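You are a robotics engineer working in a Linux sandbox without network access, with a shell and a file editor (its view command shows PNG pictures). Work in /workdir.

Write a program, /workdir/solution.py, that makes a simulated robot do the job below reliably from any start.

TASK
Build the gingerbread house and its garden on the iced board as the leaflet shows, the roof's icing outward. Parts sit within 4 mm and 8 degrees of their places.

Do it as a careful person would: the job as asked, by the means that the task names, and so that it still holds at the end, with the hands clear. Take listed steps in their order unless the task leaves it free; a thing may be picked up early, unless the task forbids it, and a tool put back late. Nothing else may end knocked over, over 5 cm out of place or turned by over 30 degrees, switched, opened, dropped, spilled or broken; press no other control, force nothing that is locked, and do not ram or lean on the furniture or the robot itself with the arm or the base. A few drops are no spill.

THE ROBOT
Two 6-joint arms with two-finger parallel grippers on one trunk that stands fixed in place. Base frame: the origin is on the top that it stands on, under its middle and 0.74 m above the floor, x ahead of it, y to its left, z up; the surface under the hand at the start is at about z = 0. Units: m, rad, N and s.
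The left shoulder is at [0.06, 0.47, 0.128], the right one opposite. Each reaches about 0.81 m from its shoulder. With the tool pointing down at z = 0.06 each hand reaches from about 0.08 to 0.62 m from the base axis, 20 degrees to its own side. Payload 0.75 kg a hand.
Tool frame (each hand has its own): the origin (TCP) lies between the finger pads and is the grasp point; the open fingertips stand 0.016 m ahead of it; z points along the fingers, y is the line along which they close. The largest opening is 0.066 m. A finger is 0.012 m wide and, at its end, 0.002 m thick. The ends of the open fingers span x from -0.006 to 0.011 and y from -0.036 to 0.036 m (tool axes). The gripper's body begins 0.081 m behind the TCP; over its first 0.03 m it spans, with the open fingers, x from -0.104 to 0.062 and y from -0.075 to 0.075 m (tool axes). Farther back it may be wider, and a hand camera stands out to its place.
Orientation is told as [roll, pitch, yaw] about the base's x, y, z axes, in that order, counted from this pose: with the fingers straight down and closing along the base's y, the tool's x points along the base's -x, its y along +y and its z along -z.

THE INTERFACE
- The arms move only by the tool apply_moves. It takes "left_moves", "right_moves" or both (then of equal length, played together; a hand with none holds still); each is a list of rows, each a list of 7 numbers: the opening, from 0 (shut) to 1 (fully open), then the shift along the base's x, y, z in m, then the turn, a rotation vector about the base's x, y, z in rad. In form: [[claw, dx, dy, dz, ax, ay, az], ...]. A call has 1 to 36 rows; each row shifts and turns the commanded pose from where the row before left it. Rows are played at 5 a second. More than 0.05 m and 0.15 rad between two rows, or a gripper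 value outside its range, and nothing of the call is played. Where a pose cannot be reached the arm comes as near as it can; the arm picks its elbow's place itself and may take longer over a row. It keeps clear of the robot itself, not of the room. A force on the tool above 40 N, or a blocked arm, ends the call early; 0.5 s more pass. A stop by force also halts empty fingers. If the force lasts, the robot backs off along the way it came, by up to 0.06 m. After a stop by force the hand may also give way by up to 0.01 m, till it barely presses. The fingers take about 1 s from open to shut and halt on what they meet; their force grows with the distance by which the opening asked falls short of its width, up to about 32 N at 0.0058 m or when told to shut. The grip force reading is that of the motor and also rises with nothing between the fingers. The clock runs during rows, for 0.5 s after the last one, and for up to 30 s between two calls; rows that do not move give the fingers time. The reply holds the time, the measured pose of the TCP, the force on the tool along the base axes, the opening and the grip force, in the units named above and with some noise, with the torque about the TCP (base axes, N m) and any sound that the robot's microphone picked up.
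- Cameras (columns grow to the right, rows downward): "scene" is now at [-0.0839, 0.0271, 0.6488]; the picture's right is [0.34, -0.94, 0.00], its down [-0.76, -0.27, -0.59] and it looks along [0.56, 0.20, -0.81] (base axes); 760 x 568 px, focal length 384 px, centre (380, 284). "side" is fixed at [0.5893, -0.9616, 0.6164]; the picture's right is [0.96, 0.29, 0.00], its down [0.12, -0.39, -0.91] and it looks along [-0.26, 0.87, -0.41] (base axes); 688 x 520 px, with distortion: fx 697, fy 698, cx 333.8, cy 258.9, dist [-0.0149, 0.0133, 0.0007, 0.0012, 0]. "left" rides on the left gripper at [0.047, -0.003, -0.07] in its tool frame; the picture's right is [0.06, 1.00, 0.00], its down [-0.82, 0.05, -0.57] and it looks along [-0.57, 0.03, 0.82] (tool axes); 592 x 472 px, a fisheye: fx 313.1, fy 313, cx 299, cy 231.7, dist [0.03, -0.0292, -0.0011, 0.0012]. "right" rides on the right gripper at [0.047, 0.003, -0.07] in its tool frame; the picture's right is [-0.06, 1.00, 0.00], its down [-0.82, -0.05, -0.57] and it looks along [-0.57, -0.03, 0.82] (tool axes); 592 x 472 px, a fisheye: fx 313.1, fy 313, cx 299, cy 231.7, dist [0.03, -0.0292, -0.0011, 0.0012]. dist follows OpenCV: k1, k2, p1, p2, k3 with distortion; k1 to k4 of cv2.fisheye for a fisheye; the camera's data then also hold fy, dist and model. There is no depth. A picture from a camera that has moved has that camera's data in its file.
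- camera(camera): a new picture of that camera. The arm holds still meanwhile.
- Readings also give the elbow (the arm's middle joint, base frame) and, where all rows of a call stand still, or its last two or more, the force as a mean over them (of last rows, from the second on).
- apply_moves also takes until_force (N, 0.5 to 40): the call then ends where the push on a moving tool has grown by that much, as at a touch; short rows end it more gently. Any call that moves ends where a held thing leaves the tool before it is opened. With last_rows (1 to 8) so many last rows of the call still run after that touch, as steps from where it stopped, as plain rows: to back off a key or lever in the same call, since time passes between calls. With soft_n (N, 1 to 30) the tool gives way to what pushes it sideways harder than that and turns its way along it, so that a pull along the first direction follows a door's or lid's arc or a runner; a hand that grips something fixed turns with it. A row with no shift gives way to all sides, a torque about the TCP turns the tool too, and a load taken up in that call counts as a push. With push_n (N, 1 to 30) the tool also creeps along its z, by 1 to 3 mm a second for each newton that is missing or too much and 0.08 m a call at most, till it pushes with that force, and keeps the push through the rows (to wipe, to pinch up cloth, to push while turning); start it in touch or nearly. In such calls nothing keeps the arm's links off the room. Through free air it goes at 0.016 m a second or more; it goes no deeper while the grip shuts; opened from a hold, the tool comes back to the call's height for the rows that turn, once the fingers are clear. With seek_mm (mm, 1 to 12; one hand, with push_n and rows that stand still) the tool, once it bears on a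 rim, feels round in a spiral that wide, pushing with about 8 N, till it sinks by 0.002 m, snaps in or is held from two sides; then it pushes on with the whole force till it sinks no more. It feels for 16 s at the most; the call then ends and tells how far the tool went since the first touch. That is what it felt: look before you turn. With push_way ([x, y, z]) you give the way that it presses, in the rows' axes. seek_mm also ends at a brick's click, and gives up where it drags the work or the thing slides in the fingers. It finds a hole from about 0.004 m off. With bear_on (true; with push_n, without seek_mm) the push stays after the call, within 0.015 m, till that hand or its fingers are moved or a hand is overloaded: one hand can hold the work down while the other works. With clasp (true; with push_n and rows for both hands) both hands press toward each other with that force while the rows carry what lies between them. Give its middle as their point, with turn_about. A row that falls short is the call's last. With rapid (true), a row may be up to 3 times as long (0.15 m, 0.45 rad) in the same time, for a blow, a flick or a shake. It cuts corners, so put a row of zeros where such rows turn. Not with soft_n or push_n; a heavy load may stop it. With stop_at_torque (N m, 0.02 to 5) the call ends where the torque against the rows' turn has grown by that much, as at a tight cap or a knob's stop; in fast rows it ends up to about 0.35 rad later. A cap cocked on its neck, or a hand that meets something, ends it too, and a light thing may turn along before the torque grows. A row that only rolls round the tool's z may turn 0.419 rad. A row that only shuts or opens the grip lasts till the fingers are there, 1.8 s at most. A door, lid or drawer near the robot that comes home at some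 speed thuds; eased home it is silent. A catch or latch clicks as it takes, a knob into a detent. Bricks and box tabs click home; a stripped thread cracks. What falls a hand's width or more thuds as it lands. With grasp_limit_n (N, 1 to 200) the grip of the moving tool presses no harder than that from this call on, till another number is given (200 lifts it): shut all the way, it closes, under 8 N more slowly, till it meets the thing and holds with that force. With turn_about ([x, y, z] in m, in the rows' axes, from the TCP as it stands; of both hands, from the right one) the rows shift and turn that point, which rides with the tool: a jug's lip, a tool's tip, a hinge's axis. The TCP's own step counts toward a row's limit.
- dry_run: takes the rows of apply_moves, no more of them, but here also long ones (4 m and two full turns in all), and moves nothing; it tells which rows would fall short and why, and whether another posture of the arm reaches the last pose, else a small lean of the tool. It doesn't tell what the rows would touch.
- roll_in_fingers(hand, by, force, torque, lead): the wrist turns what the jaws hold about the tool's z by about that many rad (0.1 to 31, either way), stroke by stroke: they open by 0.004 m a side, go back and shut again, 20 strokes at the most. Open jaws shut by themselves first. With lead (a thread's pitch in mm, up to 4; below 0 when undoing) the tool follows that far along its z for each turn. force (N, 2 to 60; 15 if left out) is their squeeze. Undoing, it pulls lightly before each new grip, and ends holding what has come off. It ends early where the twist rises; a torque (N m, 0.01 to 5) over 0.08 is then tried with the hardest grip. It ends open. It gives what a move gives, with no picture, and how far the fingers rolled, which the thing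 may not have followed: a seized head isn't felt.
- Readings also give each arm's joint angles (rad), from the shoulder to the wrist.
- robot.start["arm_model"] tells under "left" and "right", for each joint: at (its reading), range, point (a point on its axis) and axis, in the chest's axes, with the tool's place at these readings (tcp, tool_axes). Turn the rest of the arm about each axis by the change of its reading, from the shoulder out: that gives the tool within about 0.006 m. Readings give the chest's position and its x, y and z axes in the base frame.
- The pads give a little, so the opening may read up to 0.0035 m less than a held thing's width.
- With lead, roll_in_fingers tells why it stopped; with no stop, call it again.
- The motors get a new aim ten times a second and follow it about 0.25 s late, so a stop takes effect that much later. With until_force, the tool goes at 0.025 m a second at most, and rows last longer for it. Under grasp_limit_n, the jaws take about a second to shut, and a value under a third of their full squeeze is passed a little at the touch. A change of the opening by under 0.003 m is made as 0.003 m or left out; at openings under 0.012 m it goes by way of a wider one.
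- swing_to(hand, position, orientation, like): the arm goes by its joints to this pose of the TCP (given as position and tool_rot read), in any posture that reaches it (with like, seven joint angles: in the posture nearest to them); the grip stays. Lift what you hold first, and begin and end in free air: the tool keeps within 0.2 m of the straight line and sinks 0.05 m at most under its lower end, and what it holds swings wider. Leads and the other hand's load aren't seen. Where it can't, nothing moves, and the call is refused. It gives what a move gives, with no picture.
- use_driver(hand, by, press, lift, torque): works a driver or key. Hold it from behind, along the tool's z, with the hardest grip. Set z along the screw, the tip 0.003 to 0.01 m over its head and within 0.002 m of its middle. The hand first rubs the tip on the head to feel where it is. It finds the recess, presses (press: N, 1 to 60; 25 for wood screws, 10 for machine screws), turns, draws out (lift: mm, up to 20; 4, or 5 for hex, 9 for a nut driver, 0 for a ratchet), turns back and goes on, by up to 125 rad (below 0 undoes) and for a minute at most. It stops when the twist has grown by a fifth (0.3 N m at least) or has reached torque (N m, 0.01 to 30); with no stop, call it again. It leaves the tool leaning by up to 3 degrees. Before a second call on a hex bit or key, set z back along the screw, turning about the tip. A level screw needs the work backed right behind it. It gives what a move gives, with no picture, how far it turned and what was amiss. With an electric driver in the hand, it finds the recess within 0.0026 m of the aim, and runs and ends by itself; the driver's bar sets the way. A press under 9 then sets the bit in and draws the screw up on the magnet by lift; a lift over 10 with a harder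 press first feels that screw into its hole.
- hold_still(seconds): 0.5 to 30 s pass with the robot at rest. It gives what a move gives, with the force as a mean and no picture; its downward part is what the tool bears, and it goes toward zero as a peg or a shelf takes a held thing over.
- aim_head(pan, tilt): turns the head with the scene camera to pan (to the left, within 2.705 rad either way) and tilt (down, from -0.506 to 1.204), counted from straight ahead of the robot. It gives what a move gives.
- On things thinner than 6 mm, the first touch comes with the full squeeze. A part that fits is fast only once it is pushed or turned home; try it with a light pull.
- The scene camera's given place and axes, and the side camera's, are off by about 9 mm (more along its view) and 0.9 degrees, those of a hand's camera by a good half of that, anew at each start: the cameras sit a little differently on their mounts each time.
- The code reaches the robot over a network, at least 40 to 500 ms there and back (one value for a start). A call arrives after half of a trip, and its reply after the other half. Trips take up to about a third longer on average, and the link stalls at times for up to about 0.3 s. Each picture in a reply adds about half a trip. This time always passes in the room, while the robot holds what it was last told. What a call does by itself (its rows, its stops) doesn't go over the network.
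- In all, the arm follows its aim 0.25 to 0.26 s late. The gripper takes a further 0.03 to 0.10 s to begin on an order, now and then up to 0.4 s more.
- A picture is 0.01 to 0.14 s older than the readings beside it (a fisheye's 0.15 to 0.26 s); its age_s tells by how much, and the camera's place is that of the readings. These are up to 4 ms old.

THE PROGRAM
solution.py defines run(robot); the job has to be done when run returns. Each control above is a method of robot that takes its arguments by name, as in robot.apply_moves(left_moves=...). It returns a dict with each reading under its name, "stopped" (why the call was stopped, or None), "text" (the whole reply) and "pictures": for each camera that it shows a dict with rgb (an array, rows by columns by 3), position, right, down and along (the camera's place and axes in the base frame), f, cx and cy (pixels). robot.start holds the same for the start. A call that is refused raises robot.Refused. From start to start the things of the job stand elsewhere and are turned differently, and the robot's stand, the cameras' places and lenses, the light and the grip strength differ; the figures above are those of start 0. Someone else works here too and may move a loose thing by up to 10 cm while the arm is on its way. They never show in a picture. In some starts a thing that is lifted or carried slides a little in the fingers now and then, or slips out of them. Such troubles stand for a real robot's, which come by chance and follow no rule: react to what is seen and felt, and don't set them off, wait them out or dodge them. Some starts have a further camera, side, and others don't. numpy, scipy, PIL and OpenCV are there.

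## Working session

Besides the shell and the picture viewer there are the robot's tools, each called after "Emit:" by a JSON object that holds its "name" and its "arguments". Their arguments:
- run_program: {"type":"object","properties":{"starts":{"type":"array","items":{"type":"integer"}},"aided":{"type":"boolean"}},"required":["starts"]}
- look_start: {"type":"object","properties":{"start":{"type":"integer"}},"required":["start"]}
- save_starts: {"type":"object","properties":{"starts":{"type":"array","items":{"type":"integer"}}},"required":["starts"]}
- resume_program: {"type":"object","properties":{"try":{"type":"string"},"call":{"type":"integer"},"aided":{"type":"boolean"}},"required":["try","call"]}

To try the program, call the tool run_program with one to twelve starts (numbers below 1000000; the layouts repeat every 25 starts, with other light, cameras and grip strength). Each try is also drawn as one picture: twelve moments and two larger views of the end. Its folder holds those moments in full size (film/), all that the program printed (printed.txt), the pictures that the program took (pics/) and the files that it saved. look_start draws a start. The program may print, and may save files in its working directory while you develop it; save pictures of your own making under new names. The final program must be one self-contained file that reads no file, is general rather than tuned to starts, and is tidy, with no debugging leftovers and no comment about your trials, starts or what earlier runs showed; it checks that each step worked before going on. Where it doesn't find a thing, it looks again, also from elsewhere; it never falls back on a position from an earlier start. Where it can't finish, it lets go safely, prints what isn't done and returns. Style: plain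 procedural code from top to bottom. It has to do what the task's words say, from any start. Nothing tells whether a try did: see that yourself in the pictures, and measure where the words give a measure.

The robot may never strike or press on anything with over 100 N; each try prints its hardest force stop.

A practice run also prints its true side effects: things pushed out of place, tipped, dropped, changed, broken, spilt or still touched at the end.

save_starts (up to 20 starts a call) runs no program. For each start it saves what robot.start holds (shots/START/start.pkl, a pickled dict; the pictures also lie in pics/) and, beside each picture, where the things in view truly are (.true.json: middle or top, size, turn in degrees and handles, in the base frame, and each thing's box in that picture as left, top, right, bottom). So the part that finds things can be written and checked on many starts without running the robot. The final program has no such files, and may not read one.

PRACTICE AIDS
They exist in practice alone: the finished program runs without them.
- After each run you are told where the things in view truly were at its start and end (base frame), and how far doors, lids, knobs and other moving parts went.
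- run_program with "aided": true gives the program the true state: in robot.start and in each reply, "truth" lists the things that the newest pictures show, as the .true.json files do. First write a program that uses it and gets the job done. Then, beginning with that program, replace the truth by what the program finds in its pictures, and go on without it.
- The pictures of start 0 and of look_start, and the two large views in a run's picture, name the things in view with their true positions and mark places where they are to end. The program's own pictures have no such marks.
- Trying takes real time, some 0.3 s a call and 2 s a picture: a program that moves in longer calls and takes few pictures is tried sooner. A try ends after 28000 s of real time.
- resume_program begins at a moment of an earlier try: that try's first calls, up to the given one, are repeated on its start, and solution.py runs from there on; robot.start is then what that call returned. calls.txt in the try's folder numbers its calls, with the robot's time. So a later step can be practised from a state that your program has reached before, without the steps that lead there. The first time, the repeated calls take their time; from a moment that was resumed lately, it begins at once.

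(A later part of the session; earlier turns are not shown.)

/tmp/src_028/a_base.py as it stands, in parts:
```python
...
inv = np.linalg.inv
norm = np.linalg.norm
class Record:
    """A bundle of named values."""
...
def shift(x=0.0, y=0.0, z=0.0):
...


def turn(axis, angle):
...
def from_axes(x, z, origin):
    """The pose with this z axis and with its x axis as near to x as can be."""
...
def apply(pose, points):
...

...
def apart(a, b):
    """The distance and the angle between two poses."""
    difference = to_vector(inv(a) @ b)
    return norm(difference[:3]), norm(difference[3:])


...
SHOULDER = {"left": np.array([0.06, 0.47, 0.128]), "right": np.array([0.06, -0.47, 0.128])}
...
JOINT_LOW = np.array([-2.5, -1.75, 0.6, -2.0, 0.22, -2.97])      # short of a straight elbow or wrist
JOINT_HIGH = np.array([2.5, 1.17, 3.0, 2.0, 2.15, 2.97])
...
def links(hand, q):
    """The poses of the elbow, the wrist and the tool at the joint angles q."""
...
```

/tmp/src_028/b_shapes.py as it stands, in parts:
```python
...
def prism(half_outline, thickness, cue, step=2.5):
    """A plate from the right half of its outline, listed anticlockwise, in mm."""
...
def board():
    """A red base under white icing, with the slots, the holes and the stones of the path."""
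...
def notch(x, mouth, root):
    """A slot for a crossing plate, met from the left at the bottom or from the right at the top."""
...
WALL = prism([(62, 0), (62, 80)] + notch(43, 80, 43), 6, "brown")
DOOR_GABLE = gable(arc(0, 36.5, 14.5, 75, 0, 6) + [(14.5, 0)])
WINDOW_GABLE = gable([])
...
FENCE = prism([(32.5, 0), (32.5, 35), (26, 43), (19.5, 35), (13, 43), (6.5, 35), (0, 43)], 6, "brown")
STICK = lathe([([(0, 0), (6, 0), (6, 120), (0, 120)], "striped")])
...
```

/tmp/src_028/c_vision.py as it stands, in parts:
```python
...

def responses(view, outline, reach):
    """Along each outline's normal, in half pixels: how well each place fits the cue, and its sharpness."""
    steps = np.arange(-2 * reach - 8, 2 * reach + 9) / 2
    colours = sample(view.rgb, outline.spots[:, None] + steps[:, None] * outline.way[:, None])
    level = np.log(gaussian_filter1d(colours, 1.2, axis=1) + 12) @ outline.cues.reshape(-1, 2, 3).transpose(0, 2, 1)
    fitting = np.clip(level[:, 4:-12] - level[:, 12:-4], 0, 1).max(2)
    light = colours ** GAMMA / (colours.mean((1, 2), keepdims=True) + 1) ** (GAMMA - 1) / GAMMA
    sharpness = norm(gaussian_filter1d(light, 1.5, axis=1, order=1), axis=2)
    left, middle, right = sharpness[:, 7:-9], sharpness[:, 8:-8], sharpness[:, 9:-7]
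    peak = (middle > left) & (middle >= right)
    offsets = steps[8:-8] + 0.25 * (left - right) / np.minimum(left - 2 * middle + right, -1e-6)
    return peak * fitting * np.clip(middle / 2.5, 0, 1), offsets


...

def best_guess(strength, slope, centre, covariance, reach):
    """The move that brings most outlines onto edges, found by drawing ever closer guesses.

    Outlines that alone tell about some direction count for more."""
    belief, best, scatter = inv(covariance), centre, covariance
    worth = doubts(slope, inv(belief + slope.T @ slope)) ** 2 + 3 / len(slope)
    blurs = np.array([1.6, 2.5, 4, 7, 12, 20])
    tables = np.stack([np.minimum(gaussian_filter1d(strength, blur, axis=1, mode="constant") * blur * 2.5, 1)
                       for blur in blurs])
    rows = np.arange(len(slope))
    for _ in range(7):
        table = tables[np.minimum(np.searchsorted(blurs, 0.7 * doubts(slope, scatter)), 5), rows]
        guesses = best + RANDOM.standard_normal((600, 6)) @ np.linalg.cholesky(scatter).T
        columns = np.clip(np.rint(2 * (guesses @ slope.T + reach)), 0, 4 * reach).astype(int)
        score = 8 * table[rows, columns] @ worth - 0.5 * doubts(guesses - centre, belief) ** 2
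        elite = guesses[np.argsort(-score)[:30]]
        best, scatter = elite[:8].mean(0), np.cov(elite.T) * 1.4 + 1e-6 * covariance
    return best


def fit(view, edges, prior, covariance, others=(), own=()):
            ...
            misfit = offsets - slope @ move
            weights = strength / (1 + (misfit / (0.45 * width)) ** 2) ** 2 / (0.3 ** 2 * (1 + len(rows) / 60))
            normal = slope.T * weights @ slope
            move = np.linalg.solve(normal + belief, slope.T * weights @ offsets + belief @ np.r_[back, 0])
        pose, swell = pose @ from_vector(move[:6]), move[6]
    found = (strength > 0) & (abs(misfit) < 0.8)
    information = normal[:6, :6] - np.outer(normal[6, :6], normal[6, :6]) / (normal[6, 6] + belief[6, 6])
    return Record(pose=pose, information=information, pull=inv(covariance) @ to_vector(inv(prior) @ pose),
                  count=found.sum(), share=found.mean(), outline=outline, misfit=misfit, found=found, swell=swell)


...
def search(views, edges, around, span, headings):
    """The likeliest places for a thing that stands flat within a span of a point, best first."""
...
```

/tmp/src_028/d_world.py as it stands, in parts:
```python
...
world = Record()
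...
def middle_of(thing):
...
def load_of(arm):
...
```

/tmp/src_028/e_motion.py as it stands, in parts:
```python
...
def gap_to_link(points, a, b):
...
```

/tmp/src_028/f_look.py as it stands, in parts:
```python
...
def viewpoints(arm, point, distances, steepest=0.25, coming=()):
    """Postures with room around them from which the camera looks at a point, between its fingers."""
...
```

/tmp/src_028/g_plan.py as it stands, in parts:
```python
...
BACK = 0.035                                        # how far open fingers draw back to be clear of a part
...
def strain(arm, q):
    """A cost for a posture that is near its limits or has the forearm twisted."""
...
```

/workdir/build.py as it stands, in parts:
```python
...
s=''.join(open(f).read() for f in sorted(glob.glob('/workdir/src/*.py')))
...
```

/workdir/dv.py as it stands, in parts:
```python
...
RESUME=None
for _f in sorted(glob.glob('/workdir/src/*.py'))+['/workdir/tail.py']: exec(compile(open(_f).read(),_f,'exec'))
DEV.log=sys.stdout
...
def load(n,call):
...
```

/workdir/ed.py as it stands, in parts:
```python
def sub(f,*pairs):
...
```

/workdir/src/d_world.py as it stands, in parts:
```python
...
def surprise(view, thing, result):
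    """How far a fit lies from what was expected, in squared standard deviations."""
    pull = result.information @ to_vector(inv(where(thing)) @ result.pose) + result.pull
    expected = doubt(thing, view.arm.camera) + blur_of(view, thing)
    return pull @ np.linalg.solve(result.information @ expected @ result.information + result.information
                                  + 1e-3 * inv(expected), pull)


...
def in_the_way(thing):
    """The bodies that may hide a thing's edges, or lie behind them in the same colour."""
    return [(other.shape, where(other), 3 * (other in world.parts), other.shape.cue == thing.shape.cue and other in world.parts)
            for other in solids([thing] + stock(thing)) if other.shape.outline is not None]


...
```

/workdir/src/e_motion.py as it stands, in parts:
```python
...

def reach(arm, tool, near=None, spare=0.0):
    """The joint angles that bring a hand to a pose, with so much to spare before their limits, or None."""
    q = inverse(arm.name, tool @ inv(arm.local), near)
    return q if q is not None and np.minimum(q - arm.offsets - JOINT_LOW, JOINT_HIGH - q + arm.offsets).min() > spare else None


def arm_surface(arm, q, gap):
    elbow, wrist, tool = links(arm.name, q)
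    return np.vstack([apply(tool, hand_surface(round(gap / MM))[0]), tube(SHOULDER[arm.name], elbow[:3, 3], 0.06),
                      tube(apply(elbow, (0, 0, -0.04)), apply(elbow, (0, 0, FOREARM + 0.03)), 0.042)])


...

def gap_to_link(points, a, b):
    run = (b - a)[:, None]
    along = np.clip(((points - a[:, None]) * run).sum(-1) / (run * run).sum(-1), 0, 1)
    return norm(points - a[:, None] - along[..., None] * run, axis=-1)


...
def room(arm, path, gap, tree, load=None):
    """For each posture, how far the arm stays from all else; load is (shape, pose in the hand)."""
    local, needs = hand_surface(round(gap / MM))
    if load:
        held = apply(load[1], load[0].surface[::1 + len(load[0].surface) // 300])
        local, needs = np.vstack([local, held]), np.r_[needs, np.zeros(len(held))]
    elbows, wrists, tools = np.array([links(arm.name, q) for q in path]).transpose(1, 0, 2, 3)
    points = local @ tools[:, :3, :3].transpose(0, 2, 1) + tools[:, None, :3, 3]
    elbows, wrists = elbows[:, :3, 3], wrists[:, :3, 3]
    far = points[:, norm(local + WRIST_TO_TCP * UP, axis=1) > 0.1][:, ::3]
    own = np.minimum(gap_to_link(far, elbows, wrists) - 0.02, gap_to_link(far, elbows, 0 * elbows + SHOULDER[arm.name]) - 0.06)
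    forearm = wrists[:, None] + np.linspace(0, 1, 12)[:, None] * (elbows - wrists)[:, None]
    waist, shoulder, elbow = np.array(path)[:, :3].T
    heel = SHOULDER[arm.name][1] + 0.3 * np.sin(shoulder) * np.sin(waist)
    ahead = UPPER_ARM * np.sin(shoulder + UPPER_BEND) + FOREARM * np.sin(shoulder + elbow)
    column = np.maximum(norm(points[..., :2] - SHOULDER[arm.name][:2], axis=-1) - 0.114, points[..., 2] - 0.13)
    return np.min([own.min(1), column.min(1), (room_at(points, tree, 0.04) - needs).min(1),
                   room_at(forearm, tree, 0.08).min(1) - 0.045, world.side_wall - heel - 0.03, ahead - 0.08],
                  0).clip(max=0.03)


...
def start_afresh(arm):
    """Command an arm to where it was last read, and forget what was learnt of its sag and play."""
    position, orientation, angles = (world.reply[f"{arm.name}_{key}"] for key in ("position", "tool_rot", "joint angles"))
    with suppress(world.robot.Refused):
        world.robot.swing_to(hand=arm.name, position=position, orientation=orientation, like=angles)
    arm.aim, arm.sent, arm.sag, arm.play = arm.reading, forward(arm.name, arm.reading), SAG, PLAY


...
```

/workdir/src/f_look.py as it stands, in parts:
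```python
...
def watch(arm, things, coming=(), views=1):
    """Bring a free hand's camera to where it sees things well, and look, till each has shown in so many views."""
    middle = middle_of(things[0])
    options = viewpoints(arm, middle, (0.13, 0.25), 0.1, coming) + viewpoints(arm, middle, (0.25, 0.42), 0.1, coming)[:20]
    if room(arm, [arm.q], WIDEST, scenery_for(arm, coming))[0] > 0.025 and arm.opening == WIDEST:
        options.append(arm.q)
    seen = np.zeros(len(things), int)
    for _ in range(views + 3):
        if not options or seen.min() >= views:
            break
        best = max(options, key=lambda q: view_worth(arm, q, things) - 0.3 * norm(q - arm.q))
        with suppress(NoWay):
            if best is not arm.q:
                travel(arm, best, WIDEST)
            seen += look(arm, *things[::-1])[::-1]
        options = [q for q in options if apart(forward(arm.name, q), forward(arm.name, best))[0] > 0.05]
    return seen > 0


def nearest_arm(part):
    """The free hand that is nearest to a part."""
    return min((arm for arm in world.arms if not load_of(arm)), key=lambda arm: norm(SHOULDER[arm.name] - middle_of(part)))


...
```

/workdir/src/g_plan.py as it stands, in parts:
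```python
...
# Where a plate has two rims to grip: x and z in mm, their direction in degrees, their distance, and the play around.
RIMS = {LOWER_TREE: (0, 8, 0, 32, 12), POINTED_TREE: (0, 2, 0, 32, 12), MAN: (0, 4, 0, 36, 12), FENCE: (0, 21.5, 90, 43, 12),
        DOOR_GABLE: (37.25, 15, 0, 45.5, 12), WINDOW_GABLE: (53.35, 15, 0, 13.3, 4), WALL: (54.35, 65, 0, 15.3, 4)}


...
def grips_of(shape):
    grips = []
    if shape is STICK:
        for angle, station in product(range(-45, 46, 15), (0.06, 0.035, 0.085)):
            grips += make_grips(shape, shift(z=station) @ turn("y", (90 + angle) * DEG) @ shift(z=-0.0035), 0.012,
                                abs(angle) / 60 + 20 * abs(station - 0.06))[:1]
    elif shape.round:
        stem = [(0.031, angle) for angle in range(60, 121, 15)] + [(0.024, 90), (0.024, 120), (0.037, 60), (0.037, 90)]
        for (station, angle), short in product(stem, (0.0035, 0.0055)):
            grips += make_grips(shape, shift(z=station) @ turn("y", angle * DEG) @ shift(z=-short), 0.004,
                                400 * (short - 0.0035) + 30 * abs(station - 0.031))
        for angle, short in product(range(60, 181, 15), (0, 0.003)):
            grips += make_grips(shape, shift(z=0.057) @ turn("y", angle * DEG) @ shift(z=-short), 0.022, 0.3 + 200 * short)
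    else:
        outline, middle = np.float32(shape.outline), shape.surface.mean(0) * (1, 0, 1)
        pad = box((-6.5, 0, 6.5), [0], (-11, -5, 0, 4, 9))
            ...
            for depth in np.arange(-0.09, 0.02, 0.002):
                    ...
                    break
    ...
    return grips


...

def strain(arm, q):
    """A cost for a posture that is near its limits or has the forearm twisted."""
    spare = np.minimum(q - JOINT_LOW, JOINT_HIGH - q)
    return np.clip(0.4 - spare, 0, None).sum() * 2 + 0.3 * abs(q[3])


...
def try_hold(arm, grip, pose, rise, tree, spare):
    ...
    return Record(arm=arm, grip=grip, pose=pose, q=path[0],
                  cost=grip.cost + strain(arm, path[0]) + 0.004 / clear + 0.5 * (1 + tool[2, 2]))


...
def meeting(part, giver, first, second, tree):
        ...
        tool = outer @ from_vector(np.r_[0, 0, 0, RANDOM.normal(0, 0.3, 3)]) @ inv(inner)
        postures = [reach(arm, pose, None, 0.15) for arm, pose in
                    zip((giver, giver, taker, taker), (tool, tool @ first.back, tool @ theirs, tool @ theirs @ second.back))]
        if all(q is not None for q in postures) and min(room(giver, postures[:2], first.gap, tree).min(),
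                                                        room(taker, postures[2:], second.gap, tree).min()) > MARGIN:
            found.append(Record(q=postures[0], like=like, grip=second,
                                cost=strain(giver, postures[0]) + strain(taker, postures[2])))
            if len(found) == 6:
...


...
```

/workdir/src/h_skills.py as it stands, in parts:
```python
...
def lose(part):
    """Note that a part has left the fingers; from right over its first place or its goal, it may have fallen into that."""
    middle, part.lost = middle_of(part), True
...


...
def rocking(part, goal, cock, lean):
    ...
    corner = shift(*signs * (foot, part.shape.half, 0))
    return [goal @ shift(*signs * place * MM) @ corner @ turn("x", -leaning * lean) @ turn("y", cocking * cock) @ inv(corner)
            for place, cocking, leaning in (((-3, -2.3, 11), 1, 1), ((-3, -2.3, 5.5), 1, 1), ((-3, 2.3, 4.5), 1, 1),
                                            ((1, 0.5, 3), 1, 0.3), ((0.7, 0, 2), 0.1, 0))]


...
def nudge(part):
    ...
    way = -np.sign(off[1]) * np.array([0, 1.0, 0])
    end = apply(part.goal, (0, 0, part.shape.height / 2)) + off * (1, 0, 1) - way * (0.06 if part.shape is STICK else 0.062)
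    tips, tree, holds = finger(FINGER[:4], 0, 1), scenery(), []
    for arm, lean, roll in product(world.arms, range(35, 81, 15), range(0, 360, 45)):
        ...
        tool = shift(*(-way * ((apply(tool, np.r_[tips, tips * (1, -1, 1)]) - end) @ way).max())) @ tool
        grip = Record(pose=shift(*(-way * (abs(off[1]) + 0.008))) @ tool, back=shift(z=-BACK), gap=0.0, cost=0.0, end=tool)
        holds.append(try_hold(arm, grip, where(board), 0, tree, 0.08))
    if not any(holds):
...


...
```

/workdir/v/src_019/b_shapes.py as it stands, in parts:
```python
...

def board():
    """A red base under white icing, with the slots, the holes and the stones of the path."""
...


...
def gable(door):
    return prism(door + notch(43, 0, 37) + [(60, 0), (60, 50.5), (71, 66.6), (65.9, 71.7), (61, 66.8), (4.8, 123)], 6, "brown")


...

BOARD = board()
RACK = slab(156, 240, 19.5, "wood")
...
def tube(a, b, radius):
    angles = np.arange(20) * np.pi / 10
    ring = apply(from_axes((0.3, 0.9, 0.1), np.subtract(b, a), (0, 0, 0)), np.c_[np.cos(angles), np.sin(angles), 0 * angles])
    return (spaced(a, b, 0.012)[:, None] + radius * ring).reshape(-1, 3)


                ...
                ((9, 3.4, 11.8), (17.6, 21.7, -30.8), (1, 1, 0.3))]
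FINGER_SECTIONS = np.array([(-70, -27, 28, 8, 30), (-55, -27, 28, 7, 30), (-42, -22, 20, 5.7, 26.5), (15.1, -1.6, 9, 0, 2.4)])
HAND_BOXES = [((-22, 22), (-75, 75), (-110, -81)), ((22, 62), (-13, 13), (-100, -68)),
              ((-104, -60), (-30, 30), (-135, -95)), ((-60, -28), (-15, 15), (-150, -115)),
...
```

```bash
cd /workdir && cat > e6.py <<'EOF'
from ed import sub
import re
def rename(f, func, old, new):
    p='/workdir/src/'+[x for x in __import__('os').listdir('/workdir/src') if x.startswith(f+'_')][0]; s=open(p).read()
    i=s.index(f'def {func}('); m=re.search(r'\n\n\n', s[i:]); j=i+m.start() if m else len(s)
    body=s[i:j]; parts=re.split(r'(""".*?""")', body, flags=re.S)
    body=''.join(x if x.startswith('"""') else re.sub(rf'(?<![\w.]){old}\b', new, x) for x in parts)
    open(p,'w').write(s[:i]+body+s[j:])
rename('a','inverse','reach','distance')
rename('b','lathe','between','midway'); rename('b','lathe','run','slope')
rename('c','hits','run','side'); rename('c','hits','reach','depth'); rename('c','hits','part','along')
for f in ('responses','best_guess','fit'): rename('c',f,'reach','span')
rename('c','best_guess','centre','expected')
rename('e','gap_to_link','run','link')
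sub('e','''        held = apply(load[1], load[0].surface[::1 + len(load[0].surface) // 300])
        local, needs = np.vstack([local, held]), np.r_[needs, np.zeros(len(held))]
''','''        cargo = apply(load[1], load[0].surface[::1 + len(load[0].surface) // 300])
        local, needs = np.vstack([local, cargo]), np.r_[needs, np.zeros(len(cargo))]
''','elbow, wrist, tool = links(arm.name, q)\n    return np.vstack','elbow, _, tool = links(arm.name, q)\n    return np.vstack',
'''    return q if q is not None and np.minimum(q - arm.offsets - JOINT_LOW, JOINT_HIGH - q + arm.offsets).min() > spare else None
''','''    return q if q is not None and to_limits(q - arm.offsets).min() > spare else None
''','def reach(arm, tool','''def to_limits(q):
    return np.minimum(q - JOINT_LOW, JOINT_HIGH - q)


def reach(arm, tool''',
'''    own = np.minimum(gap_to_link(far, elbows, wrists) - 0.02, gap_to_link(far, elbows, 0 * elbows + SHOULDER[arm.name]) - 0.06)
''','''    own = np.minimum(gap_to_link(far, elbows, wrists) - 0.02,
                     gap_to_link(far, elbows, 0 * elbows + SHOULDER[arm.name]) - 0.06)
''',
'''    position, orientation, angles = (world.reply[f"{arm.name}_{key}"] for key in ("position", "tool_rot", "joint angles"))
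''','''    position, rotation, angles = (world.reply[f"{arm.name}_{key}"] for key in ("position", "tool_rot", "joint angles"))
''','orientation=orientation','orientation=rotation')
sub('b','def board():','def iced_board():','BOARD = board()','BOARD = iced_board()',
'''    return prism(door + notch(43, 0, 37) + [(60, 0), (60, 50.5), (71, 66.6), (65.9, 71.7), (61, 66.8), (4.8, 123)], 6, "brown")
''','''    side_and_hook = [(60, 0), (60, 50.5), (71, 66.6), (65.9, 71.7), (61, 66.8), (4.8, 123)]
    return prism(door + notch(43, 0, 37) + side_and_hook, 6, "brown")
''',
'''    ring = apply(from_axes((0.3, 0.9, 0.1), np.subtract(b, a), (0, 0, 0)), np.c_[np.cos(angles), np.sin(angles), 0 * angles])
''','''    axes = from_axes((0.3, 0.9, 0.1), np.subtract(b, a), (0, 0, 0))
    ring = apply(axes, np.c_[np.cos(angles), np.sin(angles), 0 * angles])
''','(-42, -22, 20, 5.7, 26.5), (15.1','(-42, -22, 20, 5.7, 26.5),\n                            (15.1')
sub('c','count=found.sum(), share=found.mean(), outline=outline, misfit=misfit, found=found, swell=swell)','count=found.sum(), share=found.mean())')
sub('d','3 * (other in world.parts), other.shape.cue','3 * (other in world.parts),\n             other.shape.cue')
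sub('f','''    options = viewpoints(arm, middle, (0.13, 0.25), 0.1, coming) + viewpoints(arm, middle, (0.25, 0.42), 0.1, coming)[:20]
''','''    options = viewpoints(arm, middle, (0.13, 0.25), 0.1, coming)
    options += viewpoints(arm, middle, (0.25, 0.42), 0.1, coming)[:20]
''','''    return min((arm for arm in world.arms if not load_of(arm)), key=lambda arm: norm(SHOULDER[arm.name] - middle_of(part)))
''','''    return min(world.arms, key=lambda arm: (bool(load_of(arm)), norm(SHOULDER[arm.name] - middle_of(part))))
''')
sub('g','''MAN: (0, 4, 0, 36, 12), FENCE: (0, 21.5, 90, 43, 12),
        DOOR_GABLE: (37.25, 15, 0, 45.5, 12), WINDOW_GABLE: (53.35, 15, 0, 13.3, 4), WALL:''','''MAN: (0, 4, 0, 36, 12),
        FENCE: (0, 21.5, 90, 43, 12), DOOR_GABLE: (37.25, 15, 0, 45.5, 12), WINDOW_GABLE: (53.35, 15, 0, 13.3, 4),
        WALL:''','@ shift(z=-short), 0.022, 0.3 + 200 * short)','@ shift(z=-short), 0.022,\n                                0.3 + 200 * short)',
'''        postures = [reach(arm, pose, None, 0.15) for arm, pose in
                    zip((giver, giver, taker, taker), (tool, tool @ first.back, tool @ theirs, tool @ theirs @ second.back))]
''','''        postures = [reach(giver, tool @ move, None, 0.15) for move in (np.eye(4), first.back)]
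        postures += [reach(taker, tool @ move, None, 0.15) for move in (theirs, theirs @ second.back)]
''','''def strain(arm, q):
    """A cost for a posture that is near its limits or has the forearm twisted."""
    spare = np.minimum(q - JOINT_LOW, JOINT_HIGH - q)
    return np.clip(0.4 - spare, 0, None)''','''def strain(q):
    """A cost for a posture that is near its limits or has the forearm twisted."""
    return np.clip(0.4 - to_limits(q), 0, None)''','strain(arm, path[0])','strain(path[0])','strain(giver, postures[0]) + strain(taker, postures[2])','strain(postures[0]) + strain(postures[2])')
sub('h','from right over its first place or its goal, it may have fallen into that.','right over its first place or its goal, it may have fallen in.',
'@ corner @ turn("x", -leaning * lean) @ turn("y", cocking * cock) @ inv(corner)\n','\n            @ corner @ turn("x", -leaning * lean) @ turn("y", cocking * cock) @ inv(corner)\n','MM) \n','MM)\n',
'''    end = apply(part.goal, (0, 0, part.shape.height / 2)) + off * (1, 0, 1) - way * (0.06 if part.shape is STICK else 0.062)
''','''    half_length = 0.06 if part.shape is STICK else 0.062
    end = apply(part.goal, (0, 0, part.shape.height / 2)) + off * (1, 0, 1) - way * half_length
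''','''        grip = Record(pose=shift(*(-way * (abs(off[1]) + 0.008))) @ tool, back=shift(z=-BACK), gap=0.0, cost=0.0, end=tool)
''','''        before = shift(*(-way * (abs(off[1]) + 0.008))) @ tool
        grip = Record(pose=before, back=shift(z=-BACK), gap=0.0, cost=0.0, end=tool)
''')
sub('dv.py',"exec(compile(open(_f).read(),_f,'exec'))","exec(compile(open(_f).read().replace('share=found.mean())','share=found.mean(), outline=outline, misfit=misfit, found=found, swell=swell)'),_f,'exec'))")
EOF
python3 e6.py && grep -n '.\{121,\}' src/*.py; python3 build.py && timeout 200 python3 tp.py 12 && python3 tfall2.py | head -4; diff <(cat /tmp/src_028/a_base.py /tmp/src_028/c_vision.py) <(cat src/a_base.py src/c_vision.py) | grep '^>' 
```

```text
2289 lines
12 [255. 132.  -7.] L00 L00 L00 L00 L00 L00 L22 L11 RLRL01 R11 R12 R01 RL01 ~LR01 LR01 40s
[0] start1205 109 side wall tilt 35 e7 t36 99/0.93
[0] start1205 129 side wall tilt 35 e8 t41 92/0.83
[0] start1205 160 lower tree half tilt 32 e6 t29 70/0.82
[0] start138 67 side wall tilt 24 e3 t23 151/0.88
>     distance = norm(wrist)
>     bend = (distance ** 2 - UPPER_ARM ** 2 - FOREARM ** 2) / (2 * UPPER_ARM * FOREARM)
>     q[:3] = np.arctan2(wrist[1], wrist[0]), np.arccos(wrist[2] / distance) - lead - UPPER_BEND, bend + UPPER_BEND
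>     corner, side = shape.outline - eye[::2], np.roll(shape.outline, -1, 0) - shape.outline
>     area = np.outer(ray[:, 0], side[:, 1]) - np.outer(ray[:, 2], side[:, 0]) + 1e-18
>     depth = (corner[:, 0] * side[:, 1] - corner[:, 1] * side[:, 0]) / area
>     along = (np.outer(ray[:, 2], corner[:, 0]) - np.outer(ray[:, 0], corner[:, 1])) / area
>     crossing = (along >= 0) & (along < 1)
>     before, within = (crossing & (depth < enter[:, None])).sum(1), (crossing & (depth < leave[:, None])).sum(1)
> def responses(view, outline, span):
>     steps = np.arange(-2 * span - 8, 2 * span + 9) / 2
> def best_guess(strength, slope, expected, covariance, span):
>     belief, best, scatter = inv(covariance), expected, covariance
>         columns = np.clip(np.rint(2 * (guesses @ slope.T + span)), 0, 4 * span).astype(int)
>         score = 8 * table[rows, columns] @ worth - 0.5 * doubts(guesses - expected, belief) ** 2
>         span = int(np.clip(3 * shrink * doubts(outline.slope, covariance).max(), 3, 60))
>         strength, offsets = responses(view, outline, span)
>                                                  covariance * shrink ** 2, span))
>                   count=found.sum(), share=found.mean())Traceback (most recent call last):
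  File "/workdir/tfall2.py", line 14, in <module>
    say(n[4:],m[1],m[2],'tilt',m[5],'LOST' if part.lost else f'e{norm(apply(P,(0,0,part.shape.height/2))-c)*1000:.0f} t{np.arccos(P[2,2])/DEG:.0f}', f'{best.count}/{best.share:.2f}')
    ~~~^^^^^^^^^^^^^^^^^^^^^^^^^^^^^^^^^^^^^^^^^^^^^^^^^^^^^^^^^^^^^^^^^^^^^^^^^^^^^^^^^^^^^^^^^^^^^^^^^^^^^^^^^^^^^^^^^^^^^^^^^^^^^^^^^^^^^^^^^^^^^^^^^^^^^^^^^^^^^^^^^^^^^^^^^^^^^^^
  File "/workdir/tail.py", line 10, in say
    print(f'[{DEV.calls}]', *a, file=DEV.log, flush=True)
    ~~~~~^^^^^^^^^^^^^^^^^^^^^^^^^^^^^^^^^^^^^^^^^^^^^^^^
  File "/workdir/tail.py", line 143, in print
    _print(*a, **k)
    ~~~~~~^^^^^^^^^
BrokenPipeError: [Errno 32] Broken pipe
Exception ignored on flushing sys.stdout:
BrokenPipeError: [Errno 32] Broken pipe
```

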